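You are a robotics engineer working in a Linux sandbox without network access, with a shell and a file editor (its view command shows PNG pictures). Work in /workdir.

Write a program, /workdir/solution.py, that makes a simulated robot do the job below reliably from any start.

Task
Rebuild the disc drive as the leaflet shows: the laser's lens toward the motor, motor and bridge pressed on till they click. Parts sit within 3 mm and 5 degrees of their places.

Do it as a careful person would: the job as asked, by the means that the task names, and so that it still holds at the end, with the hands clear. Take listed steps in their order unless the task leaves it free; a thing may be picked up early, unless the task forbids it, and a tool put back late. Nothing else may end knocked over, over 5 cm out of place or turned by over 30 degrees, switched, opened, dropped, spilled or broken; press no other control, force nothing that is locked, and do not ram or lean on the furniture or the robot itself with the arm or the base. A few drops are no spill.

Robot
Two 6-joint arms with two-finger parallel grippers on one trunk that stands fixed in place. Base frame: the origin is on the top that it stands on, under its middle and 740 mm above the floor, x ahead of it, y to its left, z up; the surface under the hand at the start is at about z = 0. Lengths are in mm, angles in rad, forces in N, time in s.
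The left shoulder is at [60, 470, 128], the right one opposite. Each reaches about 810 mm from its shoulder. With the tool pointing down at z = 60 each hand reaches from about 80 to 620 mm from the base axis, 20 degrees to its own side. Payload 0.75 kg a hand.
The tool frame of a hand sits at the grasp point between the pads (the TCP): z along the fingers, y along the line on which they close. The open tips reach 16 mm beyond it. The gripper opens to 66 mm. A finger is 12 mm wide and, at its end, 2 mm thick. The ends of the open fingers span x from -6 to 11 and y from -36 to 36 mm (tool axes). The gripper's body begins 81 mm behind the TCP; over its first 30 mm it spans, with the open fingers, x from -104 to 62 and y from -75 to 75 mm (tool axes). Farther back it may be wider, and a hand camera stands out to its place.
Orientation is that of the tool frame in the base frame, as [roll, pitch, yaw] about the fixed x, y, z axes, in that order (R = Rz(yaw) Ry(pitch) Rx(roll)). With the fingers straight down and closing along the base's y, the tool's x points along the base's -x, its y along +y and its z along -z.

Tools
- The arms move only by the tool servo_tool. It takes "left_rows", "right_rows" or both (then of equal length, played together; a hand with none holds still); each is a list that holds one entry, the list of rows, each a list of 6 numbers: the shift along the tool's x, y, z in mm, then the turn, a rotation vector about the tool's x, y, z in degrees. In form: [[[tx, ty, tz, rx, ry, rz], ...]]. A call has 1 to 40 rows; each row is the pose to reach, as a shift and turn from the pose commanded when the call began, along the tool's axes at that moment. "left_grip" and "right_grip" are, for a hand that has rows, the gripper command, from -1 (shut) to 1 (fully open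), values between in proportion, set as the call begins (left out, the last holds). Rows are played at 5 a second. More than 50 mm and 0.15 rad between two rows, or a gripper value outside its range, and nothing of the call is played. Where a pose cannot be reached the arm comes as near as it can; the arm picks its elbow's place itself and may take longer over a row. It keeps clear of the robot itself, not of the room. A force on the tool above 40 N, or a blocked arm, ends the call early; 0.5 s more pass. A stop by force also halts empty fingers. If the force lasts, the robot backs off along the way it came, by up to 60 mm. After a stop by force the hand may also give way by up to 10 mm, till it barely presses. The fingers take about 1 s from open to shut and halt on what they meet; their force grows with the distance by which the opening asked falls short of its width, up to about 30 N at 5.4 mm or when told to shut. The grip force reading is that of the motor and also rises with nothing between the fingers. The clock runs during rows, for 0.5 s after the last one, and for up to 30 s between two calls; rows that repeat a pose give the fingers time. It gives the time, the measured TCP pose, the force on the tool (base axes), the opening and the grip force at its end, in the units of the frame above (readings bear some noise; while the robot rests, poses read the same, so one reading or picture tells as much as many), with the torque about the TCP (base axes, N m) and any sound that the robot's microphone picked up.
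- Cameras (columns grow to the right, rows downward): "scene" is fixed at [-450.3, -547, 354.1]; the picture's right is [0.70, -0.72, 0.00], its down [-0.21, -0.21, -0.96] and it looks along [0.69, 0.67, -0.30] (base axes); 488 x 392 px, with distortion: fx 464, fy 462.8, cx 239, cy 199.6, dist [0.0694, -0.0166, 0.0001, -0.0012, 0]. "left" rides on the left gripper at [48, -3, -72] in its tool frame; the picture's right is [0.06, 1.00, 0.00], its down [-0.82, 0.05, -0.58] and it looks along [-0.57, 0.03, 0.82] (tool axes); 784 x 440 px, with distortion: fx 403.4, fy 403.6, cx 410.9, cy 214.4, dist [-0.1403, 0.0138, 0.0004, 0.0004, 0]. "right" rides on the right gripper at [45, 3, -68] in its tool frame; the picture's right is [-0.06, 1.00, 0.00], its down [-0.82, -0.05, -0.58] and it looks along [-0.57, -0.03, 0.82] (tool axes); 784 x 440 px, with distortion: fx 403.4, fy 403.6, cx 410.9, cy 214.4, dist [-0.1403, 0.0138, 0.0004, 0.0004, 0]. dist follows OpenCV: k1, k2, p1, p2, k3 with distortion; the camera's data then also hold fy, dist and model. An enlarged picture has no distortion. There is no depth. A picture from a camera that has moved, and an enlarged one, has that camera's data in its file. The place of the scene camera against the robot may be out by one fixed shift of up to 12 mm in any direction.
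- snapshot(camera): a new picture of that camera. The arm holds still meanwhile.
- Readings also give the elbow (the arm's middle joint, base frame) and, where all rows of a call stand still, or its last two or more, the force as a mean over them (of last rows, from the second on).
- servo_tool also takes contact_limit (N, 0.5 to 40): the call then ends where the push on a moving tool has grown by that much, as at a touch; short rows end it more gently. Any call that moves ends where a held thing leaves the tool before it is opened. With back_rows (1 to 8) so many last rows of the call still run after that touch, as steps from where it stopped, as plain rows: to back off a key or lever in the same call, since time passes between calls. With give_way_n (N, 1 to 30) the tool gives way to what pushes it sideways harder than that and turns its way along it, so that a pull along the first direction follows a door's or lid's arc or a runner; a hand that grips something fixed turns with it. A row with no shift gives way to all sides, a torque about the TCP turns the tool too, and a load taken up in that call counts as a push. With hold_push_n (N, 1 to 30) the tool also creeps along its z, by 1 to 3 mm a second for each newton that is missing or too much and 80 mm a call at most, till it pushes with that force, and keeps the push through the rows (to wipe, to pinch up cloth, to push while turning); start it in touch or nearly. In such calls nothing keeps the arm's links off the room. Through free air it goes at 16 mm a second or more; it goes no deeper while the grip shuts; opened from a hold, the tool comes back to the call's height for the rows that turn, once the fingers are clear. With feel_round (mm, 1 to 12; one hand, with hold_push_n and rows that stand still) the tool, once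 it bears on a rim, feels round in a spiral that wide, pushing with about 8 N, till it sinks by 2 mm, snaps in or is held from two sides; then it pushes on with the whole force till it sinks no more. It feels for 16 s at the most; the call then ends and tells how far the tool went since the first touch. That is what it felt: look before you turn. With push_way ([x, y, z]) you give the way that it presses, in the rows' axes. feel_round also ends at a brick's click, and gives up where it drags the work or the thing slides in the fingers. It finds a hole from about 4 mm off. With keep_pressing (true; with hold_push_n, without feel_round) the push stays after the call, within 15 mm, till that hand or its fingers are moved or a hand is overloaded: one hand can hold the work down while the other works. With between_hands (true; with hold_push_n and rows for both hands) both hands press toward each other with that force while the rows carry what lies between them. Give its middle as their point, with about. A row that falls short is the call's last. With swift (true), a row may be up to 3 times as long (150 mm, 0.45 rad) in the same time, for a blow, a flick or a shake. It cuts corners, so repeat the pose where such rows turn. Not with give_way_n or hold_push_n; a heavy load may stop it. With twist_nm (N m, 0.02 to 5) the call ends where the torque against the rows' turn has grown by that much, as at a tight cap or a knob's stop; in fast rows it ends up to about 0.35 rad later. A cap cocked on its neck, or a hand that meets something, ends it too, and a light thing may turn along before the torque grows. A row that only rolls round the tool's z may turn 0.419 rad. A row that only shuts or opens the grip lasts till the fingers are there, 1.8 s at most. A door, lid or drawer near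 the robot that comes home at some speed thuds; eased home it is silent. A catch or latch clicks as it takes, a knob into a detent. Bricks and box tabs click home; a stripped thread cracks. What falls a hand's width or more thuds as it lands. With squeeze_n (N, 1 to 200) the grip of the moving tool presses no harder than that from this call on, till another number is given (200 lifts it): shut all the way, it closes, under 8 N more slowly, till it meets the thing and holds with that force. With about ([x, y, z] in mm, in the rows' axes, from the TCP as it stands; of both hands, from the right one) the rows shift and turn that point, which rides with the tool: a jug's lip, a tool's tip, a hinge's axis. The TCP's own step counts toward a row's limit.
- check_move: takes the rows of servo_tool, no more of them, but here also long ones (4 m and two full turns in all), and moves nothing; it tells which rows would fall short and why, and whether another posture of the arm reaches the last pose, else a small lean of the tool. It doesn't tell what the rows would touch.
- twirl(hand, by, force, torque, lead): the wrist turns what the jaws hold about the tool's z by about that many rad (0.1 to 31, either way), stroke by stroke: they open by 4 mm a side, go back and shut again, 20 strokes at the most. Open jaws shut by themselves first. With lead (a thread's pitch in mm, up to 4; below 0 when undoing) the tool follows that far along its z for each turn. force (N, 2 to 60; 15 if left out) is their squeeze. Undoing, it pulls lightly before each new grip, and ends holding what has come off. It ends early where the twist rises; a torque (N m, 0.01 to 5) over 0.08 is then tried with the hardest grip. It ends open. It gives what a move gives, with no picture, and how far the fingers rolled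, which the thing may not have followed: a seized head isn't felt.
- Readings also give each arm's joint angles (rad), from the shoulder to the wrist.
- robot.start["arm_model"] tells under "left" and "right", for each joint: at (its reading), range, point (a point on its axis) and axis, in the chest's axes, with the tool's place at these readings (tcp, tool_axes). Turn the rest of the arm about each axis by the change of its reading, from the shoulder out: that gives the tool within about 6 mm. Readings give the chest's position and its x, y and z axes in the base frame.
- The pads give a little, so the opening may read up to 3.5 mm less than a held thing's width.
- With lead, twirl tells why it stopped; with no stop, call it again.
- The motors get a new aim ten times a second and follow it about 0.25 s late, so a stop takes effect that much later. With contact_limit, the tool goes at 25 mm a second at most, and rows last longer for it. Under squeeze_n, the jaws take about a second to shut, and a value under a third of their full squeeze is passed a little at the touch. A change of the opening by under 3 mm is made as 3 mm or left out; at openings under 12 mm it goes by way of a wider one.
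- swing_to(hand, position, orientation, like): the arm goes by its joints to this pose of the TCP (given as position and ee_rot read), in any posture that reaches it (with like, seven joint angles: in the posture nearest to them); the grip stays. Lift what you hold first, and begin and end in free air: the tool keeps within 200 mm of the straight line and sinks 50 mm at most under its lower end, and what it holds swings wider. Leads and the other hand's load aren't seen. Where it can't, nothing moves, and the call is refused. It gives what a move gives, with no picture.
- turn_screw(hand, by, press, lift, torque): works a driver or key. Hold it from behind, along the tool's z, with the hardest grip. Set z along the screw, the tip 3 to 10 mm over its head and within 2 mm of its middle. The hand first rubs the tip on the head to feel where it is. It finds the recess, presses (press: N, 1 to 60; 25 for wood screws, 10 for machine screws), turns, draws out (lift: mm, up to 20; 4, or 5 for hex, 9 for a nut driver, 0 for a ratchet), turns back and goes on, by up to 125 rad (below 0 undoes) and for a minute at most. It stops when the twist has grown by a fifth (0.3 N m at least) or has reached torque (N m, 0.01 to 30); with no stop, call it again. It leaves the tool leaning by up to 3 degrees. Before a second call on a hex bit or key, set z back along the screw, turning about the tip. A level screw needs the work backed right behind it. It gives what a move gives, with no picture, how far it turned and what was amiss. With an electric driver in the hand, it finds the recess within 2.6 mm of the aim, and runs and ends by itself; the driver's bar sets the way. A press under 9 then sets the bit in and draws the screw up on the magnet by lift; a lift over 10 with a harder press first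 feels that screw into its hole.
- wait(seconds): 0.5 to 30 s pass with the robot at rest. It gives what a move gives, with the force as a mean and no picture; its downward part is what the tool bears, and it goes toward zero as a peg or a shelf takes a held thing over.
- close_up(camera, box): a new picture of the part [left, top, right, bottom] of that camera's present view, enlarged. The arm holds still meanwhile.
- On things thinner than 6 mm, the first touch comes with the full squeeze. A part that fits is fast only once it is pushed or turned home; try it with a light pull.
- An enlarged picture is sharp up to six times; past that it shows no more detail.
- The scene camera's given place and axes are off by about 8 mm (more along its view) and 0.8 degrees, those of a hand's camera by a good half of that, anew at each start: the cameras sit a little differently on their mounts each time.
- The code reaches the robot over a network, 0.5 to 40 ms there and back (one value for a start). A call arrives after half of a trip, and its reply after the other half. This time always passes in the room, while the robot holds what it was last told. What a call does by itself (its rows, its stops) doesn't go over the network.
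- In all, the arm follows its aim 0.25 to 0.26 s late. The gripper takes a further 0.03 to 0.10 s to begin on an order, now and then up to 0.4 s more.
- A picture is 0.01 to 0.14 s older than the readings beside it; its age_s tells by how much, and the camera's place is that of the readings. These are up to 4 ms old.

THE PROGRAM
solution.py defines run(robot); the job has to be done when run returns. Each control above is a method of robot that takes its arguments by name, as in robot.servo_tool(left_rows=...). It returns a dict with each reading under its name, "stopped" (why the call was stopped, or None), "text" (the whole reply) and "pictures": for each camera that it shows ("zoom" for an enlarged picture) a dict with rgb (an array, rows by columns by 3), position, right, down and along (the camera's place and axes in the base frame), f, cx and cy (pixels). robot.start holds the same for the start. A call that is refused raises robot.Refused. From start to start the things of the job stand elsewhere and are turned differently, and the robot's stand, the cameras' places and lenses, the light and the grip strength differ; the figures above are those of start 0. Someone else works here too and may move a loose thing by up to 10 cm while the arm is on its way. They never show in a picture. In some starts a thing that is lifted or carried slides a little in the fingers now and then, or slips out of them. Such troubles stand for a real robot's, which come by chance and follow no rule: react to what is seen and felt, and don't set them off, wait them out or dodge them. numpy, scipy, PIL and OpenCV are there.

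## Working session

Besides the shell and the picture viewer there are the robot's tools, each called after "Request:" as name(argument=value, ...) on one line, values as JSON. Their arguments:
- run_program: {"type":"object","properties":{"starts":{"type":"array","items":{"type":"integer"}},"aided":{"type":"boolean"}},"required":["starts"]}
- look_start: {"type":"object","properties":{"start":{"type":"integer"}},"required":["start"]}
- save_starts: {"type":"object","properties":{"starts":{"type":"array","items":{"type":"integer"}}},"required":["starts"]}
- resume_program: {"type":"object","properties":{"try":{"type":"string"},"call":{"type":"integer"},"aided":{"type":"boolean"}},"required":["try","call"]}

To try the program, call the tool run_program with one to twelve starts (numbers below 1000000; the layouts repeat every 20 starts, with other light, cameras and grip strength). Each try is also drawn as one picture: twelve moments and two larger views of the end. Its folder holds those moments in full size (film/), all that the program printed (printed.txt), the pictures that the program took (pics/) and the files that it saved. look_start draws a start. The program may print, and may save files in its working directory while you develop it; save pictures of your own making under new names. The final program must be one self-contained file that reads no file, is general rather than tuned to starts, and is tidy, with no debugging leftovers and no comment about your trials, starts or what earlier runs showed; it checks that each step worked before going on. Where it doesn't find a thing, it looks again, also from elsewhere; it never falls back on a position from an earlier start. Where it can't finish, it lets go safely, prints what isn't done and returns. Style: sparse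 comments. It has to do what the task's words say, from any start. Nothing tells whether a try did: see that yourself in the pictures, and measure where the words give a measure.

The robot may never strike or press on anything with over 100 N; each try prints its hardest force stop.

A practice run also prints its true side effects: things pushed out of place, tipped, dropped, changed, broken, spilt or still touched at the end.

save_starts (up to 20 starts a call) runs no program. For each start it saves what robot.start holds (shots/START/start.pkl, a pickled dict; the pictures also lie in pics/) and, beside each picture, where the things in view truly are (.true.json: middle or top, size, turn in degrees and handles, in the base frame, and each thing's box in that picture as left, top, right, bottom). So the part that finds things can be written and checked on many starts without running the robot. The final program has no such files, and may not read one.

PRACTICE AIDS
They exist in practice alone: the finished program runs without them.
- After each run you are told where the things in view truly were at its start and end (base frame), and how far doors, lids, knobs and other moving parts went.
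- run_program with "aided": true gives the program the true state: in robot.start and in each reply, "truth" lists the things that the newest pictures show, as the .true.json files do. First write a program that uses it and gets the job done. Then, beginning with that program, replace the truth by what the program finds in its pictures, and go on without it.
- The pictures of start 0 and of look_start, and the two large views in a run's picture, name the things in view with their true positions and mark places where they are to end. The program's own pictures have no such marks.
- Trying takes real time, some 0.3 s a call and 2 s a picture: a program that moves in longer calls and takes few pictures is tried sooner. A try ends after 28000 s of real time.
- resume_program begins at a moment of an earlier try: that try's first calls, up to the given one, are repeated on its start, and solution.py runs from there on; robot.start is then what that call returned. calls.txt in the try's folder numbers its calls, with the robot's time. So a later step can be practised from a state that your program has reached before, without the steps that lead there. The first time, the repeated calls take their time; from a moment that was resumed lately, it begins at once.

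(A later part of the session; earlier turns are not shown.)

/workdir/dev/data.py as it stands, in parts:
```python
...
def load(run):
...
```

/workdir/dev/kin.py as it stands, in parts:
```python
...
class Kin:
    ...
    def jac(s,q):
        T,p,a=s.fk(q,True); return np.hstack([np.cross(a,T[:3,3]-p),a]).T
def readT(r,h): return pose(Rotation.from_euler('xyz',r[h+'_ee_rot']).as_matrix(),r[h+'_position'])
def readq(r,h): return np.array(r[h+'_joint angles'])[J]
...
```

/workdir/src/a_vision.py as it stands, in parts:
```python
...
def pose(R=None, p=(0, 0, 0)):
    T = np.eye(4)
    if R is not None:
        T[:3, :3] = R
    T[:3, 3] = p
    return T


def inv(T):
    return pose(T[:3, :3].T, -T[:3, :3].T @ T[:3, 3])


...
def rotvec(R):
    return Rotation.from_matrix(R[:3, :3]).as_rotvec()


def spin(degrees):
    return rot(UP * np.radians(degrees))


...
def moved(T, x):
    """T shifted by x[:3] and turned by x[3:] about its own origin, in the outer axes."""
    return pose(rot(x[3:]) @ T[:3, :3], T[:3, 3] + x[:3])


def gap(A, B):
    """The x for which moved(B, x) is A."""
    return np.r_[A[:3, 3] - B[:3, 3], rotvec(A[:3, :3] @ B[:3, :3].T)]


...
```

```bash
cd /workdir && cat > src/c_arm.py <<'E'
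from a_vision import *

# ---------------------------------------------------------------- arms

UPPER_ARM, FOREARM, HAND = np.array([59.5, 0.0, 300.0]), 300.0, 199.7
LOWEST = np.array([-3.0, -1.7, 0.55, -2.0, 0.25, -2.98])
HIGHEST = np.array([3.0, 1.16, 2.95, 2.0, 2.14, 2.98])


def about_y(a):
    c, s = np.cos(a), np.sin(a)
    return np.array([[c, 0, s], [0, 1, 0], [-s, 0, c]])


def about_z(a):
    c, s = np.cos(a), np.sin(a)
    return np.array([[c, -s, 0], [s, c, 0], [0, 0, 1]])


def downward(yaw, lean=0.0):
    """Fingers down, the camera looking toward yaw, the tips leaning that way (degrees)."""
    return spin(yaw) @ about_y(-np.radians(lean)) @ np.diag([-1.0, 1.0, -1.0])


class Arm:
    """One arm, in the coordinates of its own readings. Its commands lead each joint by that joint's friction."""

    def __init__(self, robot, side):
        self.robot, self.side = robot, side
        self.shoulder = np.array([60.0, 470.0 if side == "left" else -470.0, 128.0])
        self.take(robot.start)
        self.command = self.read
        self.way = np.zeros(6)
        self.lead = np.array([[0, -10, 5, 0, 0, 0], [3, 12, 7.5, 4, 4, 3]]).T * 1e-3
        self.doubt = np.array([np.diag([4e-3, 2e-3]) ** 2] * 6)
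        self.sounds = ""

    def links(self, q):
        """The elbow, the wrist and the tool's pose."""
        R = about_z(q[0]) @ about_y(q[1])
        elbow = self.shoulder + R @ UPPER_ARM
        R = R @ about_y(q[2])
        wrist = elbow + FOREARM * R[:, 2]
        R = R @ about_z(q[3]) @ about_y(q[4]) @ about_z(q[5])
        return elbow, wrist, pose(R, wrist + HAND * R[:, 2])

    def forward(self, q):
        return self.links(q)[2]

    def joints(self, T):
        w = T[:3, 3] - HAND * T[:3, 2] - self.shoulder
        upper, d = np.linalg.norm(UPPER_ARM), np.linalg.norm(w)
        bend = np.arccos(np.clip((d * d - upper ** 2 - FOREARM ** 2) / (2 * upper * FOREARM), -1, 1))
        skew = np.arctan2(UPPER_ARM[0], UPPER_ARM[2])
        rise = np.arctan2(np.hypot(w[0], w[1]), w[2]) - np.arctan2(FOREARM * np.sin(bend), upper + FOREARM * np.cos(bend))
        waist = np.arctan2(w[1], w[0])
        R = (about_z(waist) @ about_y(rise + bend)).T @ T[:3, :3]
        return np.array([waist, rise - skew, bend + skew, np.arctan2(R[1, 2], R[0, 2]),
                         np.arccos(np.clip(R[2, 2], -1, 1)), np.arctan2(R[2, 1], -R[2, 0])])

    def take(self, reply):
        self.read = pose(Rotation.from_euler("xyz", reply[self.side + "_ee_rot"]).as_matrix(), reply[self.side + "_position"])
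        self.q = self.joints(self.read)
        self.opening = reply[self.side + "_opening"]
        self.grip_force = reply[self.side + "_grasp_force"]
        self.force = np.array(reply[self.side + "_ft_force"])
        self.stopped = reply.get("stopped")

    def play(self, aims, **options):
        """Sends commanded poses as they are."""
        back = inv(self.command)
        rows = [np.r_[(back @ T)[:3, 3], np.degrees(rotvec(back @ T))].round(4).tolist() for T in aims]
        reply = self.robot.servo_tool(**{self.side + "_rows": [rows]}, **options)
        self.take(reply)
        self.command = self.read if self.stopped else aims[-1]
        self.sounds += "".join(line for line in reply["text"].lower().splitlines() if "sound" in line)
        return not self.stopped

    def follow(self, path, learn=True, **options):
        """Goes through these joint places; True if nothing stopped it."""
        aims, q = [], self.q
        for goal in path:
            going = np.abs(goal - q) > 2.5e-4
            self.way = np.where(going, np.sign(goal - q), self.way)
            q = np.where(going, goal, q)
            aims.append(self.forward(q + self.lead[:, 0] + self.way * self.lead[:, 1]))
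        aims = self._subdivided(aims)
        before = self.q
        for k in range(0, len(aims), 40):
            if not self.play(aims[k:k + 40], **options):
                return False
        if learn:
            self._learn(before, q)
        return True

    def _subdivided(self, aims):
        rows, last = [], self.command
        for T in aims:
            x = gap(T, last)
            n = 1 + int(max(np.linalg.norm(x[:3]) / 48, np.linalg.norm(x[3:]) / 0.145))
            rows += [moved(last, x * k / n) for k in range(1, n + 1)]
            last = T
        return rows

    def _learn(self, before, goal):
        """A small Kalman filter per joint for the middle and half width of its dead band."""
        lag = self.joints(self.command) - self.q
        travel = np.linalg.norm(self.q - before)
        for j in range(6):
            self.doubt[j] += np.diag([(0.02 * travel) ** 2 + 5e-4 ** 2, (0.004 * travel) ** 2 + 2e-4 ** 2])
            if abs(goal[j] - before[j]) < 2.5e-4 and travel < 0.01:
                continue
            h = np.array([1.0, self.way[j]])
            seen = lag[j]
            if abs(self.q[j] - before[j]) < 2e-4 and travel < 0.1:
                seen += self.way[j] * 6e-4
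            gain = self.doubt[j] @ h / (h @ self.doubt[j] @ h + 3e-4 ** 2)
            self.lead[j] += gain * (seen - h @ self.lead[j])
            self.doubt[j] -= np.outer(gain, h @ self.doubt[j])
        self.lead[:, 1] = np.clip(self.lead[:, 1], 5e-4, 0.03)

    def route(self, stops, pace):
        """Joint places along straight lines through the stops, eased in and out; pace is in mm a row."""
        knots = [self.read] + list(stops)
        Q = np.array([self.joints(T) for T in knots])
        P = np.array([T[:3, 3] for T in knots])
        rows = np.maximum(np.linalg.norm(np.diff(P, axis=0), axis=1) / pace, np.abs(np.diff(Q, axis=0)).max(1) / 0.11)
        marks = np.r_[0, np.cumsum(rows + 1e-6)]
        path, done = [], 0.0
        while done < marks[-1]:
            done = min(marks[-1], done + min(1.0, 0.35 + done, 0.15 + 0.5 * (marks[-1] - done)))
            T = self.forward([np.interp(done, marks, column) for column in Q.T])
            path.append(self.joints(pose(T[:3, :3], [np.interp(done, marks, column) for column in P.T])))
        return path + path[-1:]

    def glide(self, stops, pace=35.0, **options):
        return self.follow(self.route(stops, pace), **options)

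    def settle(self, T, within=0.35, tries=4):
        """Creeps to the pose until the readings agree with it."""
        for _ in range(tries):
            miss = gap(T, self.read)
            if np.linalg.norm(miss * [1, 1, 1, 50, 50, 50]) < within:
                return True
            if not self.follow([self.joints(T)] * 3):
                break
        return False

    def grip(self, opening, rows=6, **options):
        """Sets the fingers (mm; 0 shuts them) while the arm holds still."""
        return self.play([self.command] * rows, **{self.side + "_grip": float(np.clip(opening / 33 - 1, -1, 1))}, **options)
E
cat > dev/logged.py <<'E'


import pickle as _pickle, time as _time, traceback as _tb
class _Logged:
    def __init__(s,robot):
        s._r=robot; s.start=robot.start; s.Refused=robot.Refused; s._log=[('start',{},s._slim(robot.start))]; s._n=0
    def _slim(s,r):
        d={k:v for k,v in r.items() if k!='pictures'}
        d['pictures']={c:{k:v for k,v in p.items() if k!='rgb'} for c,p in r.get('pictures',{}).items()}
        return d
    def __getattr__(s,name):
        def f(**kw):
            r=getattr(s._r,name)(**kw); s._log.append((name,kw,s._slim(r))); return r
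        return f
NOTES=[]
_run=run
def run(robot):
    robot=_Logged(robot); t0=_time.time(); c0=_time.process_time()
    global LOG; LOG=robot._log
    try: _run(robot)
    except Exception: print(_tb.format_exc()[-1500:])
    finally:
        _pickle.dump(robot._log,open('log.pkl','wb')); _pickle.dump(NOTES,open('notes.pkl','wb'))
        print('calls',len(robot._log),'pics',sum(n in('snapshot','close_up') for n,_,_ in robot._log),'real',round(_time.time()-t0),'cpu',round(_time.process_time()-c0),'began',round(t0)%100000)
E
cat > dev/build.py <<'E'
"""build.py [final] files... : joins the modules into solution.py"""
import sys,re
args=sys.argv[1:]; final=args[0]=='final'; args=args[final:]
out=[]
for f in args:
    s=open(f).read()
    s=re.sub(r'^from [a-z]_\w+ import \*\n+','',s,flags=re.M)
    if final: s=re.sub(r'^.*#dev$\n','',s,flags=re.M)
    out.append(s.strip('\n'))
s='\n\n\n'.join(out)+'\n'
if not final: s+=open('/workdir/dev/logged.py').read()
open('/workdir/solution.py','w').write(s); compile(s,'solution.py','exec'); print(len(s.splitlines()),'lines')
E
cat > dev/t_arm.py <<'E'
def run(robot):
    rng=np.random.default_rng(1)
    L,R=Arm(robot,'left'),Arm(robot,'right')
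    L.glide([pose(downward(-20),[320,250,220])])
    for c,yaw,lean in (([200,-250,100],40,0),([300,20,110],60,15),([400,-330,90],0,0),([150,-300,100],120,0)):
        for k in range(6):
            d=rng.normal(size=3)*(15,3,1)[k%3] if k else np.zeros(3); c=c+d*[1,1,.5]
            T=pose(downward(yaw,lean),c); R.glide([T],pace=35 if k==0 else 8); E=[gap(T,R.read)]
            for i in range(3):
                R.settle(T,0.01,1); E.append(gap(T,R.read))
            print(np.round(d),'|',' | '.join(' '.join('%5.1f'%x for x in e[:3]) for e in E), np.round(np.degrees(E[-1][3:]),2))
        print(np.round(R.lead.T*1000,1).tolist())
E
python3 dev/build.py src/a_vision.py src/c_arm.py dev/t_arm.py
cd dev && python3 - <<'E'
from kin import *
from c_arm import *
log,P=load('004')
class R: start=log[0][2]
for h in('left','right'):
    a=Arm(R,h); E=[]
    for n,k,r in log:
        if h+'_position' in r:
            T=readT(r,h); q=a.joints(T); s=[-1,1,1,-1,1,-1] if h=='left' else 1
            E.append(np.r_[q*s-readq(r,h),np.abs(gap(a.forward(q),T)).max(),a.links(q)[0]-r[h+'_elbow']])
    print((np.abs(E).max(0)*1000).round(1))
E
```

```text
500 lines
[   2.    10.7   21.6    3.4   11.9    4.1    0.   646.  1723.4 3292.1]
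[   2.2    4.5    8.9    2.6    4.3    3.2    0.   794.1  752.3 1587.1]
```

Request:
run_program(starts=[3,8])

```text
start 3: the program ran to its end; ended at 123 s after 97 calls; force stops 0; side effects: none; picture: runs/006_start3/film.png
truly, at the start (base frame, mm): rubber damper middle [237.0, -231.0, 14.0], turned 133.0 degrees; rubber damper middle [441.0, -252.0, 7.0], turned -79.0 degrees; rubber damper middle [73.0, -256.0, 6.0], turned -98.0 degrees; rubber damper middle [165.0, -306.0, 14.0], turned -69.0 degrees; laser deck middle [225.0, 208.0, 22.0], turned -90.0 degrees; laser block middle [370.0, -347.0, 16.0], turned 26.0 degrees; large gear middle [292.0, -171.0, 17.0], turned 79.0 degrees; small gear middle [305.0, -359.0, 17.0], turned 90.0 degrees; disc clamp middle [170.0, 148.0, 19.0], turned -2.0 degrees; spindle motor middle [294.0, -288.0, 18.0], turned -5.0 degrees; clamp bridge middle [360.0, 198.0, 22.0], turned -90.0 degrees; drive chassis middle [275.0, -22.0, 34.0], turned -90.0 degrees; drive board middle [275.0, -22.0, 8.0], turned -90.0 degrees; drive leaflet middle [542.0, -22.0, 133.0], turned -90.0 degrees; yellow cloth middle [349.0, -513.0, 26.0], its own corners [[350.0, -531.0, 1.0], [341.0, -408.0, 1.0], [327.0, -593.0, 15.0], [370.0, -627.0, 1.0]], 20% lying open
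truly, at the end (base frame, mm): rubber damper middle [237.0, -231.0, 14.0], turned 133.0 degrees; rubber damper middle [441.0, -252.0, 7.0], turned -79.0 degrees; rubber damper middle [73.0, -256.0, 6.0], turned -98.0 degrees; rubber damper middle [165.0, -306.0, 14.0], turned -69.0 degrees; laser deck middle [225.0, 208.0, 22.0], turned -90.0 degrees; laser block middle [370.0, -347.0, 16.0], turned 26.0 degrees; large gear middle [292.0, -171.0, 17.0], turned 79.0 degrees; disc clamp middle [170.0, 148.0, 19.0], turned -2.0 degrees; spindle motor middle [294.0, -288.0, 18.0], turned -5.0 degrees; clamp bridge middle [360.0, 198.0, 22.0], turned -90.0 degrees; yellow cloth middle [349.0, -513.0, 26.0], its own corners [[350.0, -531.0, 1.0], [341.0, -408.0, 1.0], [327.0, -593.0, 15.0], [370.0, -627.0, 1.0]], 20% lying open; drive chassis middle [275.0, -22.0, 34.0], turned -90.0 degrees; drive board middle [275.0, -22.0, 8.0], turned -90.0 degrees; drive leaflet middle [542.0, -22.0, 133.0], turned -90.0 degrees
0.1  -0.8  -0.4 [-0.22  0.12 -0.03]
[-1. -0. -0.] |   0.8   0.3   1.5 |  -1.2   0.0  -1.3 |   0.0   0.0   0.3 |   0.1   1.0   0.4 [ 0.09 -0.07  0.09]
[[-0.9, 3.2, -2.8, 2.4, 3.2, -2.2], [2.4, 7.4, 6.3, 1.0, 2.9, 2.2]]
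[0. 0. 0.] |  -0.8   1.6   3.1 |   0.0  -0.4  -1.1 |   0.1  -0.9   0.4 |  -0.3   0.0   2.1 [ 0.12 -0.11 -0.03]
[ 2.  0. -1.] |  -0.2  -1.1  -4.2 |   0.2   0.0   1.3 |   0.7   0.1   1.2 |  -0.3   0.0  -0.6 [0.06 0.01 0.1 ]
[-1. -0.  0.] |  -0.4   0.9   1.2 |  -0.1   0.4   1.9 |  -0.8  -0.8   1.2 |  -0.1   0.5   0.2 [ 0.08 -0.07  0.09]
[-4. 19. 15.] |   0.1   0.6  -1.5 |  -0.3  -0.7   0.3 |   0.1  -0.2   0.3 |  -0.1   1.3   2.9 [ 0.24 -0.37 -0.19]
[-8. -6. -1.] |  -0.3   0.4   1.3 |  -0.3  -1.5  -1.6 |   2.3   1.3  -0.1 |  -1.2   0.1  -2.1 [-0.24  0.18 -0.01]
[-0.  0.  0.] |   0.0  -0.6  -2.1 |  -0.1  -0.3   0.4 |  -0.5   0.4   3.1 |   0.5   0.0   2.0 [ 0.29 -0.27 -0.1 ]
[[1.0, -7.7, 1.3, 3.6, -3.8, -1.4], [2.3, 15.3, 3.9, 1.0, 2.7, 0.5]]
[0. 0. 0.] |   1.7  -0.1   1.6 |   0.9  -0.5   0.6 |  -1.0  -0.7  -4.1 |  -0.6  -0.8  -0.8 [-0.09  0.17 -0.09]
[ 6. -3. -1.] |   1.6  -1.8   0.4 |  -0.5  -0.6   0.9 |  -1.0   0.6  -1.2 |  -0.2   0.7  -1.1 [0.02 0.11 0.09]
[2. 1. 1.] |   0.2   0.2  -1.7 |  -0.6   0.3  -0.4 |   0.2  -0.4   0.8 |  -0.0   0.3  -0.0 [ 0.09 -0.06  0.32]
[ -8. -25.   3.] |   0.2  -0.5   0.3 |  -0.3   0.4  -0.6 |   1.5   0.5   1.6 |  -0.5  -0.0   0.5 [ 0.03 -0.11  0.09]
[ 0. -4. -2.] |  -1.3  -1.4  -1.5 |  -0.2   0.6  -0.2 |   1.8   0.2   1.4 |  -0.2   0.6  -1.0 [ 0.02 -0.11  0.09]
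[-0. -1. -0.] |  -1.4  -0.5  -2.2 |  -0.6   0.3   0.5 |   1.3   0.3   0.3 |  -1.0   0.1  -0.2 [0.03 0.29 0.09]
[[2.4, -1.5, -0.0, -10.8, -0.8, 5.9], [2.9, 10.2, 4.1, 0.9, 1.8, 1.9]]
[0. 0. 0.] |  -3.7  -0.9  -1.8 |   1.0   0.2   2.6 |   0.7   1.4   0.5 |  -0.5   0.9  -0.5 [0.05 0.14 0.62]
[ 0.  0. -2.] |   0.2  -0.4  -0.7 |   0.2  -0.4  -0.3 |  -0.0  -0.5   0.2 |   0.3   0.0   0.1 [ 0.08  0.09 -0.13]
[1. 1. 0.] |   0.5   0.1   1.2 |  -0.7   0.2  -0.2 |  -0.5   0.3  -0.3 |  -0.3  -0.4  -0.9 [-0.14  0.02  0.33]
[-12.  11.  -8.] |  -0.4   1.4  -0.7 |   0.3  -0.4   0.4 |  -0.2  -0.4  -0.9 |  -0.2   0.5  -0.3 [ 0.02 -0.03  0.28]
[ 3. -3.  3.] |   0.3   1.0   1.1 |  -0.7  -0.1   0.5 |  -0.5  -0.7  -0.4 |  -0.1  -0.6  -0.5 [-0.19 -0.01  0.16]
[-0. -1. -0.] |  -1.1  -1.0  -0.0 |   0.6   0.6   0.5 |   1.4  -0.6  -0.0 |  -0.5   0.1  -0.0 [-0.13 -0.12 -0.01]
[[-7.0, 1.2, -0.1, 8.9, 3.6, -9.8], [1.5, 6.1, 6.7, 3.0, 3.5, 0.5]]
calls 98 pics 0 real 265 cpu 0 began 41034

start 8: the program ran to its end; ended at 122 s after 97 calls; force stops 0; side effects: none; picture: runs/006_start8/film.png
truly, at the start (base frame, mm): rubber damper middle [312.0, -309.0, 14.0], turned -80.0 degrees; rubber damper middle [166.0, -106.0, 6.0], turned 125.0 degrees; rubber damper middle [69.0, -216.0, 6.0], turned 66.0 degrees; laser deck middle [275.0, 258.0, 22.0], turned -90.0 degrees; laser block middle [427.0, -293.0, 16.0], turned -23.0 degrees; large gear middle [430.0, -179.0, 17.0], turned -166.0 degrees; small gear middle [323.0, -243.0, 17.0], turned -144.0 degrees; disc clamp middle [302.0, 332.0, 19.0], turned 54.0 degrees; spindle motor middle [366.0, -255.0, 18.0], turned 1.0 degrees; clamp bridge middle [410.0, 248.0, 22.0], turned -90.0 degrees; drive chassis middle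 [325.0, 28.0, 34.0], turned -90.0 degrees; drive board middle [325.0, 28.0, 8.0], turned -90.0 degrees; drive leaflet middle [592.0, 28.0, 133.0], turned -90.0 degrees; yellow cloth middle [399.0, -464.0, 26.0], its own corners [[400.0, -482.0, 1.0], [391.0, -358.0, 1.0], [377.0, -543.0, 15.0], [420.0, -577.0, 1.0]], 20% lying open
truly, at the end (base frame, mm): rubber damper middle [312.0, -309.0, 14.0], turned -80.0 degrees; rubber damper middle [166.0, -106.0, 6.0], turned 125.0 degrees; rubber damper middle [69.0, -216.0, 6.0], turned 66.0 degrees; rubber damper middle [248.0, -274.0, 14.0], turned 85.0 degrees; laser deck middle [275.0, 258.0, 22.0], turned -90.0 degrees; laser block middle [427.0, -293.0, 16.0], turned -23.0 degrees; large gear middle [430.0, -179.0, 17.0], turned -166.0 degrees; small gear middle [323.0, -243.0, 17.0], turned -144.0 degrees; disc clamp middle [302.0, 332.0, 19.0], turned 54.0 degrees; spindle motor middle [366.0, -255.0, 18.0], turned 1.0 degrees; clamp bridge middle [410.0, 248.0, 22.0], turned -90.0 degrees; drive chassis middle [325.0, 28.0, 34.0], turned -90.0 degrees; yellow cloth middle [399.0, -464.0, 26.0], its own corners [[400.0, -482.0, 1.0], [391.0, -358.0, 1.0], [377.0, -543.0, 15.0], [420.0, -577.0, 1.0]], 20% lying open; drive board middle [325.0, 28.0, 8.0], turned -90.0 degrees; drive leaflet middle [592.0, 28.0, 133.0], turned -90.0 degrees; red power plug middle [340.0, -650.0, 7.0], turned -90.0 degrees
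  0.8   0.8 [ 0.27  0.   -0.08]
[-1. -0. -0.] |   0.5   0.0   0.7 |   0.3  -0.5  -0.6 |   0.4  -0.1   0.7 |  -0.9  -0.3  -0.1 [0.21 0.25 0.09]
[[-2.7, 3.1, -3.1, 3.8, -1.8, -5.7], [1.5, 6.9, 4.3, 1.7, 0.9, 1.5]]
[0. 0. 0.] |  -1.9   1.4   0.9 |  -0.1  -0.7   1.1 |   0.5   0.1   2.1 |   0.2  -0.2   0.8 [ 0.05 -0.13  0.01]
[ 2.  0. -1.] |   1.4  -0.8  -0.4 |  -0.9  -0.2  -0.8 |   0.3  -0.8  -0.3 |   0.2   0.0   1.5 [ 0.39 -0.33  0.01]
[-1. -0.  0.] |  -1.1   0.3   4.0 |   0.0   0.4  -0.6 |   0.0  -0.9  -0.8 |   0.3   1.1  -0.3 [ 0.17 -0.14 -0.03]
[-4. 19. 15.] |  -0.0   0.5   0.1 |  -0.1   0.1   0.6 |   0.7   1.1   0.4 |   0.2  -0.7   0.2 [-0.12  0.04  0.09]
[-8. -6. -1.] |  -1.0  -1.1  -0.4 |   1.0   0.0   0.3 |   0.8   1.3  -0.2 |  -0.9  -0.8   0.4 [ 0.05 -0.13 -0.05]
[-0.  0.  0.] |  -1.1  -0.5  -0.8 |   0.9   1.0   0.7 |   0.2   0.7   0.1 |  -0.7  -0.5   1.3 [-0.03 -0.02 -0.32]
[[0.3, -7.8, -2.0, 2.9, -4.5, 0.0], [2.3, 13.0, 4.1, 1.7, 3.0, 1.7]]
[0. 0. 0.] |   0.0  -1.6  -2.2 |   0.1   0.2   0.1 |   0.0   0.3   0.4 |   0.6   0.2  -1.9 [-0.03 -0.   -0.21]
[ 6. -3. -1.] |  -0.8  -0.7   1.5 |  -0.5  -0.1   0.1 |  -0.5   0.1  -1.4 |   0.8  -0.2   0.9 [ 0.09 -0.11 -0.03]
[2. 1. 1.] |   0.3   0.2   0.1 |   0.2   0.1   0.3 |  -0.1   0.1   0.1 |  -0.0  -0.3  -0.1 [ 0.21 -0.    0.09]
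[ -8. -25.   3.] |  -0.4   0.6  -0.1 |  -0.3   0.3  -0.1 |   0.3  -0.3  -0.1 |  -0.1  -0.3  -0.2 [-0.09 -0.11  0.44]
[ 0. -4. -2.] |  -0.2   0.0  -0.1 |   0.1  -0.5   1.0 |  -0.1  -0.1  -0.6 |   0.0   0.4  -0.5 [ 0.09 -0.11 -0.09]
[-0. -1. -0.] |  -0.3   0.1   0.5 |   0.1   0.2   0.3 |  -0.1  -0.2   0.0 |   0.8   0.9  -0.2 [ 0.09 -0.    0.09]
[[3.6, 1.2, -7.3, -12.7, 2.9, 7.8], [2.1, 9.6, 5.5, 1.9, 2.8, 1.3]]
[0. 0. 0.] |  -2.4  -0.5  -3.1 |   0.5   0.1   1.6 |   0.4   0.6   0.1 |  -0.4  -0.7  -0.9 [-0.31  0.19 -0.3 ]
[ 0.  0. -2.] |  -0.5  -0.5   0.6 |  -0.2   0.0   0.4 |   1.1   0.5  -0.7 |   0.6   0.1   0.0 [ 0.1  -0.05 -0.01]
[1. 1. 0.] |  -0.0   0.5   0.4 |  -0.6  -0.4  -0.1 |  -0.2  -0.6  -0.2 |  -0.2  -0.2   0.1 [-0.05  0.08 -0.07]
[-12.  11.  -8.] |   0.7   0.4   0.7 |  -0.6  -0.7  -0.8 |  -0.3   0.5   0.5 |  -0.4   0.5   0.4 [ 0.1  -0.18  0.22]
[ 3. -3.  3.] |  -1.0   0.3  -0.1 |  -0.2   0.2  -0.1 |   0.5  -0.5  -0.3 |  -0.6   0.5   0.0 [-0.14  0.02  0.22]
[-0. -1. -0.] |   1.0  -0.6  -0.8 |   0.0   0.5   0.2 |   0.0   0.4   0.1 |  -0.3   0.3  -0.0 [0.11 0.04 0.1 ]
[[0.1, 11.0, -7.1, 4.5, 3.3, -3.1], [1.8, 3.0, 4.6, 2.9, 0.9, 1.2]]
calls 98 pics 0 real 257 cpu 0 began 41034
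```

```bash
cd /workdir/dev && python3 - <<'E'
from kin import *
from c_arm import *
log,P=load('006_start8')
class R: start=log[0][2]
h='right'; a=Arm(R,h); C=a.read; rows=[]
for name,kw,r in log[1:]:
    if 'right_rows' in kw:
        d=np.array(kw['right_rows'][0][-1]); C=C@pose(rot(np.radians(d[3:])),d[:3])
        rows.append((a.joints(C),a.joints(readT(r,h)),readq(r,h),len(kw['right_rows'][0])))
qc,q,qr,n=[np.array(x) for x in zip(*rows)]
np.set_printoptions(precision=1)
for i in range(24,64):
    print('%2d'%n[i],' | '.join('%6.1f %6.1f %5.1f %4.1f'%((qc[i,j]-qc[i-1,j])*1e3,(q[i,j]-q[i-1,j])*1e3,(qc[i,j]-q[i,j])*1e3,(qr[i,j]-q[i,j])*1e3) for j in (0,1,2,4)))
E
```

```text
12   66.8   62.3   3.0  0.8 |  719.7  721.6   7.6  0.8 | -976.9 -978.4  -5.7 -1.0 |   -4.5   -0.4  -5.1  0.9
 3    4.2    4.8   2.4 -1.0 |  -15.9    0.8  -9.1 -0.0 |   10.3    0.2   4.4 -1.2 |   -5.7   -6.0  -4.8  1.9
 3   -3.6    0.5  -1.6 -1.5 |   -3.2   -0.2 -12.1 -0.9 |    1.5    3.0   2.9  1.8 |    2.2    1.2  -3.9  0.6
 3   -1.0   -1.1  -1.5 -0.4 |   -2.9   -0.9 -14.1  0.1 |  -10.7   -2.5  -5.3  0.3 |    0.5    1.2  -4.6  1.4
 2   -3.1   -0.3  -4.4 -0.1 |   20.4    0.0   6.3  0.0 |   -3.6   -2.1  -6.8 -0.7 |    0.1   -1.9  -2.5  1.3
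 3   -2.3   -3.8  -2.9  0.7 |    1.9    0.2   8.1  0.8 |   -1.2   -1.3  -6.7 -1.3 |    0.2   -0.8  -1.5  2.1
 3    5.4    2.1   0.4  0.5 |    1.6    0.3   9.3  0.5 |    0.0    1.1  -7.8 -2.5 |    2.6   -1.5   2.6  3.6
 3   -4.9   -1.6  -2.8  0.2 |    0.8    7.5   2.5 -0.0 |   -0.1   -8.8   0.9  1.4 |    3.6   14.1  -8.0 -0.5
 2    5.2    0.6   1.8 -0.4 |  -27.2   -0.2 -24.5 -0.9 |   18.1    9.1   9.9  0.3 |  -10.7  -10.6  -8.1  0.0
 3    1.0    1.3   1.5  0.3 |   -8.5  -11.0 -22.1  1.1 |    1.9    4.2   7.7 -1.9 |   -0.5   -1.3  -7.3  1.4
 3    0.0    0.1   1.4  0.1 |   26.8   -0.0   4.7  1.1 |  -10.2    0.4  -3.0 -0.3 |    1.9   -6.6   1.2  3.0
 3   -4.3   -1.1  -1.8 -0.7 |    2.7    0.7   6.8  0.4 |   -2.3   -1.4  -3.9 -0.9 |    6.7   11.7  -3.8  1.3
 6   28.2   24.1   2.3 -0.8 |   57.9   61.0   3.8 -1.5 | -122.2 -127.7   1.6  1.8 |   61.8   69.4 -11.4 -2.1
 3    0.5    1.1   1.8  0.1 |  -29.6   -7.7 -18.1  1.2 |   15.2   17.2  -0.4 -0.4 |  -12.2  -22.2  -1.4  1.1
 3   -4.2   -0.2  -2.2  0.3 |   27.9   -0.0   9.8  1.2 |  -12.5   -1.9 -11.0 -1.5 |   10.7    8.7   0.5  1.4
 3   -0.3    0.6  -3.2 -0.4 |    5.1    5.8   9.1  0.3 |   -9.1  -10.3  -9.8 -0.2 |    4.7    2.5   2.8  1.9
 5   13.5    7.9   2.4  0.7 |  -60.5  -31.6 -19.8 -1.0 |   65.7   52.7   3.2  1.1 |  -27.0  -22.0  -2.2 -0.1
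 3    1.1    4.4  -0.8 -0.6 |   -2.7   -4.1 -18.4  0.1 |    5.4    8.8  -0.2 -0.7 |    5.5   -1.1   4.3  2.9
 3   -6.6   -2.9  -4.5  0.2 |   28.0   -1.3  11.0  1.4 |  -11.0   -0.4 -10.8 -2.3 |    1.5    6.2  -0.4  1.8
 3   -0.3   -2.0  -2.9 -0.8 |    2.5    8.2   5.3  0.2 |   -2.7  -11.3  -2.1  1.0 |   -8.5   -0.1  -8.8 -0.1
 2    6.0   -0.3   3.5 -0.5 |  -31.9   -5.2 -21.5 -0.7 |   14.7    5.2   7.3 -1.2 |   -4.2   -5.3  -7.7  2.1
 3    2.6    4.8   1.3 -0.3 |   -0.3   -3.5 -18.3  1.8 |    2.5   10.1  -0.2 -2.3 |    8.3   -0.7   1.3  2.9
 3   -6.5   -1.9  -3.3 -0.4 |   29.3    3.1   8.0 -0.3 |  -13.9   -7.6  -6.6  0.3 |    1.8    6.2  -3.1 -0.3
 3    0.0   -1.6  -1.7  0.2 |   -0.0    3.3   4.7  0.5 |    7.9   -0.8   2.2 -0.9 |  -10.8   -6.8  -7.2  1.5
14 -763.4 -768.6   3.4  0.8 | -416.5 -423.8  12.0  1.2 |  706.8  708.2   0.8 -1.0 |  -23.7  -33.0   2.1  1.5
 3    9.5    5.8   7.2 -0.0 |    6.8    6.8  12.0  0.4 |   -9.3   -0.8  -7.6 -0.2 |    3.7    3.9   1.9  0.6
 3   -4.2   -0.4   3.4  0.3 |   -0.0    0.6  11.4  0.8 |   -0.4    0.3  -8.3 -1.5 |    0.0   -0.9   2.8  1.5
 3    0.0   -0.2   3.6  0.6 |  -26.4   -5.3  -9.8 -0.9 |   -0.6   -1.3  -7.5 -0.2 |   -0.2    5.8  -3.2 -0.3
 4  -14.6  -11.8   0.8  0.4 |   41.1   22.2   9.1 -0.1 |  -17.3  -15.5  -9.3  1.3 |   -6.4  -10.5   1.0 -0.8
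 3   -2.5   -3.2   1.5 -0.4 |  -23.0   -1.1 -12.7 -0.9 |   -1.5   -3.6  -7.2 -0.1 |    7.4    8.7  -0.3  1.6
 3    4.4   -0.5   6.4  0.1 |   -1.6   -4.2 -10.1  0.3 |   10.0    0.3   2.5  0.7 |    0.0    0.7  -1.0  0.8
 3    0.8    2.6   4.6 -0.6 |   22.6    3.4   9.1 -0.1 |    1.6    3.8   0.3  0.9 |   -1.0   -1.4  -0.6  0.2
 3   -5.8   -2.7   1.5  0.1 |    5.1    3.9  10.3  0.0 |  -20.1   -9.7 -10.1 -0.4 |    4.9    3.2   1.0  0.0
 3    4.2    0.2   5.5 -0.1 |    0.9    0.7  10.6  1.3 |   -1.6   -0.2 -11.5 -0.2 |    0.8   -0.5   2.3  0.5
 3    0.9    0.0   6.4 -0.1 |    0.3    3.2   7.7 -0.9 |   -1.7   -5.2  -8.1 -0.0 |    1.1    6.5  -3.1  0.0
 3    0.8    2.9   4.3 -0.9 |  -22.2   -1.9 -12.6  1.0 |   12.9    1.9   2.9  0.1 |   -5.1   -2.9  -5.3  1.0
 7  -62.3  -59.1   1.2  0.2 |  -49.3  -50.8 -11.1  1.8 |   62.5   64.3   1.1 -1.2 |  -14.4  -18.1  -1.6  2.1
 3    4.3   -0.3   5.8  0.5 |   21.8   -0.4  11.1  2.2 |  -12.5    0.5 -11.9 -1.7 |    5.5   -0.8   4.7  2.9
 3    0.6    1.2   5.2 -0.7 |    1.8    4.2   8.7 -1.0 |   -2.1   -5.5  -8.4 -0.2 |    4.1   10.3  -1.4  0.6
 3   -4.7   -1.0   1.5 -0.7 |  -23.1   -1.1 -13.3  0.2 |   14.4    1.1   4.9 -1.3 |   -8.8   -3.5  -6.7  1.1
```

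```bash
cd /workdir/dev && python3 - <<'E'
from kin import *
from c_arm import *
for run,sl in(('006_start8',slice(24,48)),('005',slice(2,46))):
    log,P=load(run)
    class R: start=log[0][2]
    h='right'; a=Arm(R,h); C=a.read; rows=[]; k=Kin(R.start['arm_model'][h],np.array([0,0,128.]))
    for name,kw,r in log[1:]:
        if 'right_rows' in kw:
            d=np.array(kw['right_rows'][0][-1]); C=C@pose(rot(np.radians(d[3:])),d[:3])
            q=a.joints(readT(r,h)); tau=k.jac(q).T@np.r_[np.array(r['right_ft_force'])/1000,r['right_ft_torque']]
            rows.append((a.joints(C),q,tau,C[:3,3],readT(r,h)[:3,3]))
    qc,q,tau,pc,p=[np.array(x) for x in zip(*rows)]
    for i in range(len(q))[sl]:
        print(' | '.join('%6.1f %6.1f %5.1f %5.2f'%((qc[i,j]-qc[i-1,j])*1e3,(q[i,j]-q[i-1,j])*1e3,(qc[i,j]-q[i,j])*1e3,tau[i,j]) for j in (1,2,4)),'||',(pc[i]-pc[i-1]).round(1),(p[i]-p[i-1]).round(1))
    print()
E
```

```text
 719.7  721.6   7.6  0.20 | -976.9 -978.4  -5.7  2.00 |   -4.5   -0.4  -5.1  1.42 || [107.3 257.1   3.7] [109.2 256.3   5. ]
 -15.9    0.8  -9.1 -0.48 |   10.3    0.2   4.4 -1.73 |   -5.7   -6.0  -4.8 -1.07 || [-2.6 -0.   5.4] [-1.8  2.1 -0.2]
  -3.2   -0.2 -12.1 -0.17 |    1.5    3.0   2.9 -1.46 |    2.2    1.2  -3.9 -1.04 || [ 0.9 -1.3  1.1] [-0.6 -0.8 -1. ]
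  -2.9   -0.9 -14.1  1.24 |  -10.7   -2.5  -5.3  0.78 |    0.5    1.2  -4.6  0.07 || [1.5 2.1 5.3] [0.3 0.3 1.3]
  20.4    0.0   6.3  1.18 |   -3.6   -2.1  -6.8  2.25 |    0.1   -1.9  -2.5  1.26 || [ 2.4 -0.5 -9.9] [0.6 0.7 0.8]
   1.9    0.2   8.1  0.12 |   -1.2   -1.3  -6.7  1.98 |    0.2   -0.8  -1.5  1.50 || [ 1.2 -0.4 -0.7] [ 2.3 -0.6  0.4]
   1.6    0.3   9.3  0.21 |    0.0    1.1  -7.8  1.65 |    2.6   -1.5   2.6  1.17 || [-3.6  1.2 -1. ] [-1.2  0.6 -0.5]
   0.8    7.5   2.5 -0.56 |   -0.1   -8.8   0.9  0.49 |    3.6   14.1  -8.0  0.57 || [ 2.1 -1.8 -0.6] [ 0.1 -0.8 -1.8]
 -27.2   -0.2 -24.5 -0.22 |   18.1    9.1   9.9 -2.70 |  -10.7  -10.6  -8.1 -1.97 || [-2.6 -0.9  9.2] [ 0.5 -0.5 -2.5]
  -8.5  -11.0 -22.1 -0.14 |    1.9    4.2   7.7 -2.43 |   -0.5   -1.3  -7.3 -1.79 || [-1.2  0.3  4. ] [-1.1 -0.1  4.6]
  26.8   -0.0   4.7 -0.56 |  -10.2    0.4  -3.0 -0.66 |    1.9   -6.6   1.2 -0.19 || [  0.5   1.7 -11.2] [0.  1.3 0.2]
   2.7    0.7   6.8  0.88 |   -2.3   -1.4  -3.9  2.35 |    6.7   11.7  -3.8  1.41 || [ 2.2 -2.  -1. ] [-0.3 -2.  -0.5]
  57.9   61.0   3.8  0.85 | -122.2 -127.7   1.6  2.64 |   61.8   69.4 -11.4  1.80 || [-5.7 21.1  7.2] [-3.8 20.   7.1]
 -29.6   -7.7 -18.1 -0.23 |   15.2   17.2  -0.4 -2.62 |  -12.2  -22.2  -1.4 -2.03 || [-0.6 -0.7 12. ] [ 0.1  0.4 -0.5]
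  27.9   -0.0   9.8  0.89 |  -12.5   -1.9 -11.0  2.47 |   10.7    8.7   0.5  1.59 || [  1.6  -0.1 -11.9] [-0.8 -1.   0.2]
   5.1    5.8   9.1  0.68 |   -9.1  -10.3  -9.8  1.71 |    4.7    2.5   2.8  1.10 || [0.7 0.9 0.1] [0.5 1.8 0.2]
 -60.5  -31.6 -19.8 -0.66 |   65.7   52.7   3.2 -2.81 |  -27.0  -22.0  -2.2 -1.95 || [-9.9 -6.  12.3] [-7.  -5.3  0.4]
  -2.7   -4.1 -18.4  0.50 |    5.4    8.8  -0.2 -1.30 |    5.5   -1.1   4.3 -1.42 || [-1.3 -1.9 -0.7] [-2.  -1.1 -0.7]
  28.0   -1.3  11.0  0.49 |  -11.0   -0.4 -10.8  1.89 |    1.5    6.2  -0.4  1.41 || [  3.2   0.9 -11.8] [ 0.2 -1.3  0.5]
   2.5    8.2   5.3  0.52 |   -2.7  -11.3  -2.1  1.58 |   -8.5   -0.1  -8.8  1.20 || [ 1.5  1.8 -0. ] [ 1.7  2.1 -0.6]
 -31.9   -5.2 -21.5  0.19 |   14.7    5.2   7.3 -2.22 |   -4.2   -5.3  -7.7 -1.89 || [-3.6 -1.  12.8] [-0.2 -0.1  1.3]
  -0.3   -3.5 -18.3 -0.53 |    2.5   10.1  -0.2 -2.98 |    8.3   -0.7   1.3 -2.18 || [-1.6 -1.7 -1.2] [-2.  -1.5 -1.5]
  29.3    3.1   8.0  1.18 |  -13.9   -7.6  -6.6  2.67 |    1.8    6.2  -3.1  1.60 || [  3.3   1.5 -11.5] [0.7 0.3 0.6]
  -0.0    3.3   4.7 -0.47 |    7.9   -0.8   2.2 -0.35 |  -10.8   -6.8  -7.2 -0.00 || [-0.   0.2 -2.2] [ 0.9  1.2 -1.2]

   0.0   -1.3   3.7 -1.53 |    0.0    5.0   8.4 -1.05 |    0.0   -5.7  -5.7 -0.01 || [0. 0. 0.] [-0.1 -0.1 -0.8]
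   0.0    1.6   2.1 -0.92 |    0.0   -1.8  10.2 -0.61 |    0.0    2.2  -7.9  0.05 || [0. 0. 0.] [-0.1  0.  -0.3]
   0.0   -0.3   2.5 -1.07 |    0.0    1.2   8.9 -0.64 |    0.0   -0.9  -6.9  0.05 || [0. 0. 0.] [-0.1 -0.1 -0.2]
  -3.7   -0.3  -0.9 -1.29 |    6.5    1.3  14.1 -0.64 |   -2.8   -0.7  -9.0  0.16 || [-0.5 -0.9 -0. ] [-0.2 -0.1 -0.2]
  -3.7   -0.4  -4.1 -0.74 |    6.4    6.6  14.0 -1.36 |   -2.8   -3.1  -8.6 -0.65 || [-0.5 -0.9 -0. ] [-0.5 -1.  -1.7]
  -3.7    0.9  -8.7 -0.82 |    6.4    6.7  13.7 -1.64 |   -2.7   -2.6  -8.7 -0.85 || [-0.5 -0.9 -0. ] [-0.6 -1.2 -2.4]
  -3.6    1.3 -13.6 -0.63 |    6.4    8.1  12.0 -1.80 |   -2.7   -3.4  -8.0 -1.07 || [-0.5 -0.9 -0. ] [-0.8 -1.4 -3. ]
  -3.6   -1.9 -15.4 -0.72 |    6.3    8.8   9.5 -2.15 |   -2.7   -3.9  -6.8 -1.31 || [-0.5 -0.9 -0. ] [-0.6 -1.4 -1.6]
  -3.6    0.4 -19.4 -0.20 |    6.3    3.1  12.7 -1.92 |   -2.7   -0.3  -9.1 -1.37 || [-0.5 -0.9 -0. ] [-0.2 -0.8 -1.1]
   3.6   -0.2 -15.5  0.50 |   -6.3    0.1   6.3 -0.71 |    2.7    0.2  -6.6 -0.75 || [0.5 0.9 0. ] [-0.1  0.   0.1]
   3.6    0.3 -12.2  0.85 |   -6.3   -1.2   1.2  1.29 |    2.7    0.9  -4.8  0.62 || [0.5 0.9 0. ] [0.1 0.1 0.2]
   3.6   -1.1  -7.5  1.01 |   -6.4   -4.4  -0.8  1.78 |    2.7    0.3  -2.4  0.85 || [0.5 0.9 0. ] [0.3 1.2 1.8]
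   3.7    0.3  -4.1  1.13 |   -6.4   -1.2  -6.0  1.81 |    2.7    0.9  -0.6  0.84 || [0.5 0.9 0. ] [0.1 0.1 0.2]
   3.7    0.1  -0.6  1.32 |   -6.4   -9.2  -3.2  2.38 |    2.8    4.1  -1.9  1.22 || [0.5 0.9 0. ] [0.8 1.5 2.6]
   3.7   -0.1   3.3  0.62 |   -6.5   -7.7  -2.0  2.51 |    2.8    0.8   0.0  1.64 || [0.5 0.9 0. ] [0.7 1.8 2.3]
   3.7    4.1   2.9  0.63 |   -6.5   -6.8  -1.7  2.22 |    2.8    2.7   0.2  1.45 || [0.5 0.9 0. ] [ 0.6  0.9 -0.1]
   3.7    4.6   2.0  0.06 |   -6.5   -8.4   0.1  1.91 |    2.8    5.8  -2.8  1.50 || [0.5 0.9 0. ] [0.1 0.9 0.1]
   3.8    3.5   2.2  0.33 |   -6.6   -8.9   2.5  1.35 |    2.8    5.4  -5.4  0.96 || [0.5 0.9 0. ] [0.5 1.  0.8]
   3.8    3.8   2.2  1.13 |   -6.6   -5.7   1.5  2.77 |    2.9    1.8  -4.4  1.68 || [0.5 0.9 0. ] [ 0.5  0.8 -0.3]
  -3.8    0.3  -1.9 -0.34 |    6.6   -0.6   8.7  0.71 |   -2.9    0.3  -7.5  0.67 || [-0.5 -0.9 -0. ] [0.  0.1 0. ]
  -3.8    0.1  -5.8 -0.78 |    6.6    0.2  15.1 -0.93 |   -2.8   -0.3 -10.0 -0.34 || [-0.5 -0.9 -0. ] [ 0.   0.  -0.1]
  -3.7    0.7 -10.2 -0.72 |    6.5   10.0  11.7 -1.73 |   -2.8   -3.8  -9.1 -0.99 || [-0.5 -0.9 -0. ] [-0.8 -1.8 -3.3]
  -3.7   -0.4 -13.6 -0.65 |    6.5    6.5  11.7 -1.99 |   -2.8   -3.1  -8.7 -1.25 || [-0.5 -0.9 -0. ] [-0.7 -0.9 -1.7]
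   0.3   -0.4 -12.8 -0.31 |   -0.6    1.1  10.0 -1.73 |    0.3   -0.6  -7.8 -1.21 || [-0.9  0.5  0. ] [-0.1 -0.1 -0.1]
   0.3    0.1 -12.5 -0.43 |   -0.6   -0.1   9.5 -0.91 |    0.3    0.0  -7.6 -0.46 || [-0.9  0.5  0. ] [-0.4  0.2  0. ]
   0.4    0.3 -12.5 -0.62 |   -0.6   -0.2   9.1 -0.95 |    0.3   -0.1  -7.2 -0.40 || [-0.9  0.5  0. ] [-1.4  0.7 -0.1]
   0.4   -0.1 -12.1  0.07 |   -0.6   -0.2   8.7 -0.40 |    0.3    0.3  -7.3 -0.35 || [-0.9  0.5  0. ] [-0.2  0.1  0.1]
   0.4    0.1 -11.8  0.27 |   -0.7   -1.5   9.5  0.47 |    0.3    1.4  -8.4  0.19 || [-0.9  0.5  0. ] [-1.5  0.8  0.4]
   0.4    0.1 -11.5 -0.23 |   -0.7   -0.6   9.4 -0.67 |    0.3    0.4  -8.6 -0.38 || [-0.9  0.5  0. ] [-0.3  0.2  0.1]
  -0.4   -0.4 -11.5  0.32 |    0.7    0.4   9.7  0.22 |   -0.3    0.0  -8.9 -0.00 || [ 0.9 -0.5 -0. ] [-0.2  0.   0.1]
  -0.4   -1.5 -10.4 -0.59 |    0.7    2.6   7.8 -1.05 |   -0.3   -3.1  -6.1 -0.53 || [ 0.9 -0.5 -0. ] [0. 0. 0.]
  -0.4    0.7 -11.5  0.21 |    0.6   -1.3   9.7 -0.26 |   -0.3    1.5  -7.9 -0.29 || [ 0.9 -0.5 -0. ] [0. 0. 0.]
  -0.4   -0.2 -11.6 -0.17 |    0.6    0.1  10.3 -1.12 |   -0.3    0.2  -8.3 -0.77 || [ 0.9 -0.5 -0. ] [ 0.8 -0.4  0.1]
  -0.3   -0.6 -11.4 -0.40 |    0.6    1.8   9.1 -1.20 |   -0.3   -1.2  -7.5 -0.74 || [ 0.9 -0.5 -0. ] [ 0.6 -0.5 -0.2]
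  -0.3   -0.5 -11.2 -0.38 |    0.6    2.0   7.8 -1.66 |   -0.3   -1.5  -6.3 -1.11 || [ 0.9 -0.5 -0. ] [ 0.8 -0.6 -0.3]
  -0.3    0.1 -11.6 -0.42 |    0.6   -1.2   9.6 -1.20 |   -0.3    1.1  -7.6 -0.72 || [ 0.9 -0.5 -0. ] [ 0.7 -0.2  0.3]
  -0.3    0.5 -12.4 -0.50 |    0.6   -0.5  10.6 -1.55 |   -0.2    1.0  -8.9 -0.97 || [ 0.9 -0.5 -0. ] [ 1.3 -0.7 -0.1]
  -0.3   -0.5 -12.3 -0.26 |    0.6    1.8   9.4 -1.24 |   -0.2   -1.4  -7.7 -0.80 || [ 0.9 -0.5 -0. ] [ 0.4 -0.4 -0.3]
  -0.3   -0.9 -11.7 -0.28 |    0.6    0.5   9.5 -1.30 |   -0.2    0.4  -8.3 -0.85 || [ 0.9 -0.5 -0. ] [ 0.5 -0.4  0.3]
   0.3    0.0 -11.4  0.05 |   -0.6    0.0   8.9 -0.61 |    0.2    0.0  -8.1 -0.53 || [-0.9  0.5  0. ] [0. 0. 0.]
   0.3   -0.7 -10.3 -0.45 |   -0.6    1.3   7.0 -1.35 |    0.2   -1.6  -6.3 -0.90 || [-0.9  0.5  0. ] [0. 0. 0.]
   0.3   -0.2  -9.8  0.05 |   -0.6    0.1   6.4 -0.87 |    0.2    0.2  -6.2 -0.75 || [-0.9  0.5  0. ] [-0.1  0.   0.1]
   0.3    0.2  -9.6  0.11 |   -0.6   -0.4   6.1 -0.39 |    0.3    0.2  -6.1 -0.33 || [-0.9  0.5  0. ] [-0.3  0.2  0. ]
   0.9    0.4  -9.1 -0.29 |    1.8    1.4   6.6 -1.47 |   -2.7   -1.8  -7.1 -1.00 || [-0.  0. -1.] [-0.1  0.  -0.6]
```

```bash
cd /workdir/dev && cat > lagfit.py <<'E'
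from kin import *
from c_arm import *
from scipy.optimize import least_squares
def rows(run,h):
    log,P=load(run)
    class R: start=log[0][2]
    a=Arm(R,h); C=a.read; out=[]; qp=a.q; cp=a.q
    for name,kw,r in log[1:]:
        if h+'_rows' in kw:
            rs=kw[h+'_rows'][0]; Cs=[C]+[C@pose(rot(np.radians(np.array(d[3:]))),d[:3]) for d in rs]; C=Cs[-1]
            if r['stopped']: break
            Q=np.array([a.joints(c) for c in Cs]); q=a.joints(readT(r,h))
            mono=(np.diff(Q,axis=0)*np.sign(q-qp)>-1e-4).all(0)
            out.append((C,q,np.where(mono&(np.abs(q-qp)>3e-3),np.sign(q-qp),0),np.abs(q-qp).max())); qp=q
    return a,out
if __name__=='__main__':
  for run,h in(('004','right'),('004','left'),('006_start3','right'),('006_start8','right')):
    a,D=rows(run,h)
    def res(x):
        R=[]
        for C,q,w,big in D:
            e,wr,T=a.links(q); r=lambda p:np.hypot(*(p-a.shoulder)[:2])
            g=np.array([0,r(wr)/500,(r(wr)-r(e))/300,0,0,0])
            C2=pose(rot(x[3:6]/1000)@C[:3,:3],a.read[:3,3]+rot(x[3:6]/1000)@(C[:3,3]-a.read[:3,3])+x[:3])
            lag=(a.joints(C2)-q)*1000
            R.append(np.abs(w)*(lag-g*np.r_[0,x[6:8],0,0,0]-w*(x[8:14]+g*np.r_[0,x[14:16],0,0,0])))
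        return np.array(R)
    s=least_squares(lambda x:np.r_[res(x).ravel(),x*.02],np.zeros(16),loss='soft_l1',f_scale=2)
    R=res(s.x); W=np.array([d[2] for d in D])!=0; big=np.array([d[3] for d in D])>.05
    print(run,h,'D',s.x[:6],'sag',s.x[6:8],'half',s.x[8:14],s.x[14:16],'\n  rms big',np.sqrt((R[big]**2).sum(0)/W[big].sum(0)),'small',np.sqrt((R[~big]**2).sum(0)/(W[~big].sum(0)+1e-9)),'start off',rotvec(downward(0)@a.read[:3,:3].T)*1000)
E
python3 lagfit.py
```

```text
004 right D [-12.98  -2.05   3.98  24.93 -44.25 -14.16] sag [-20.     7.02] half [10.57  6.97  4.07 20.76  2.89  1.36] [6.59 7.27] 
  rms big [17.54 19.31 31.86 27.44 34.35 26.57] small [0. 0. 0. 0. 0. 0.] start off [10.62 -8.97 -5.64]
004 left D [ -1.19   1.15   7.2  -13.23  -9.8    1.5 ] sag [-21.79  -3.66] half [ 3.13  0.45 -0.4   4.42  5.04  4.43] [15.85  9.71] 
  rms big [2.41 3.16 4.85 3.38 4.49 3.56] small [0. 0. 0. 0. 0. 0.] start off [-12.62  -8.96   5.65]
006_start3 right D [ -0.15  -0.14   7.66  14.74 -12.19  -1.32] sag [-19.18  -9.02] half [ 2.88 -0.64  1.3   0.43  2.59  1.28] [15.65  5.1 ] 
  rms big [3.51 2.   6.01 3.32 2.3  4.84] small [2.9  2.35 2.74 2.69 2.86 4.87] start off [10.62 -8.97 -5.64]
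006_start8 right D [ -0.13  -0.89   9.98  18.17 -13.15  -1.34] sag [-22.45  -8.9 ] half [ 2.24 -1.31 -2.72  0.76  0.94  1.86] [14.49  8.06] 
  rms big [1.99 2.87 4.22 2.74 3.96 3.39] small [2.15 2.08 3.   2.27 2.76 4.19] start off [11.61 -7.98 -3.64]
```

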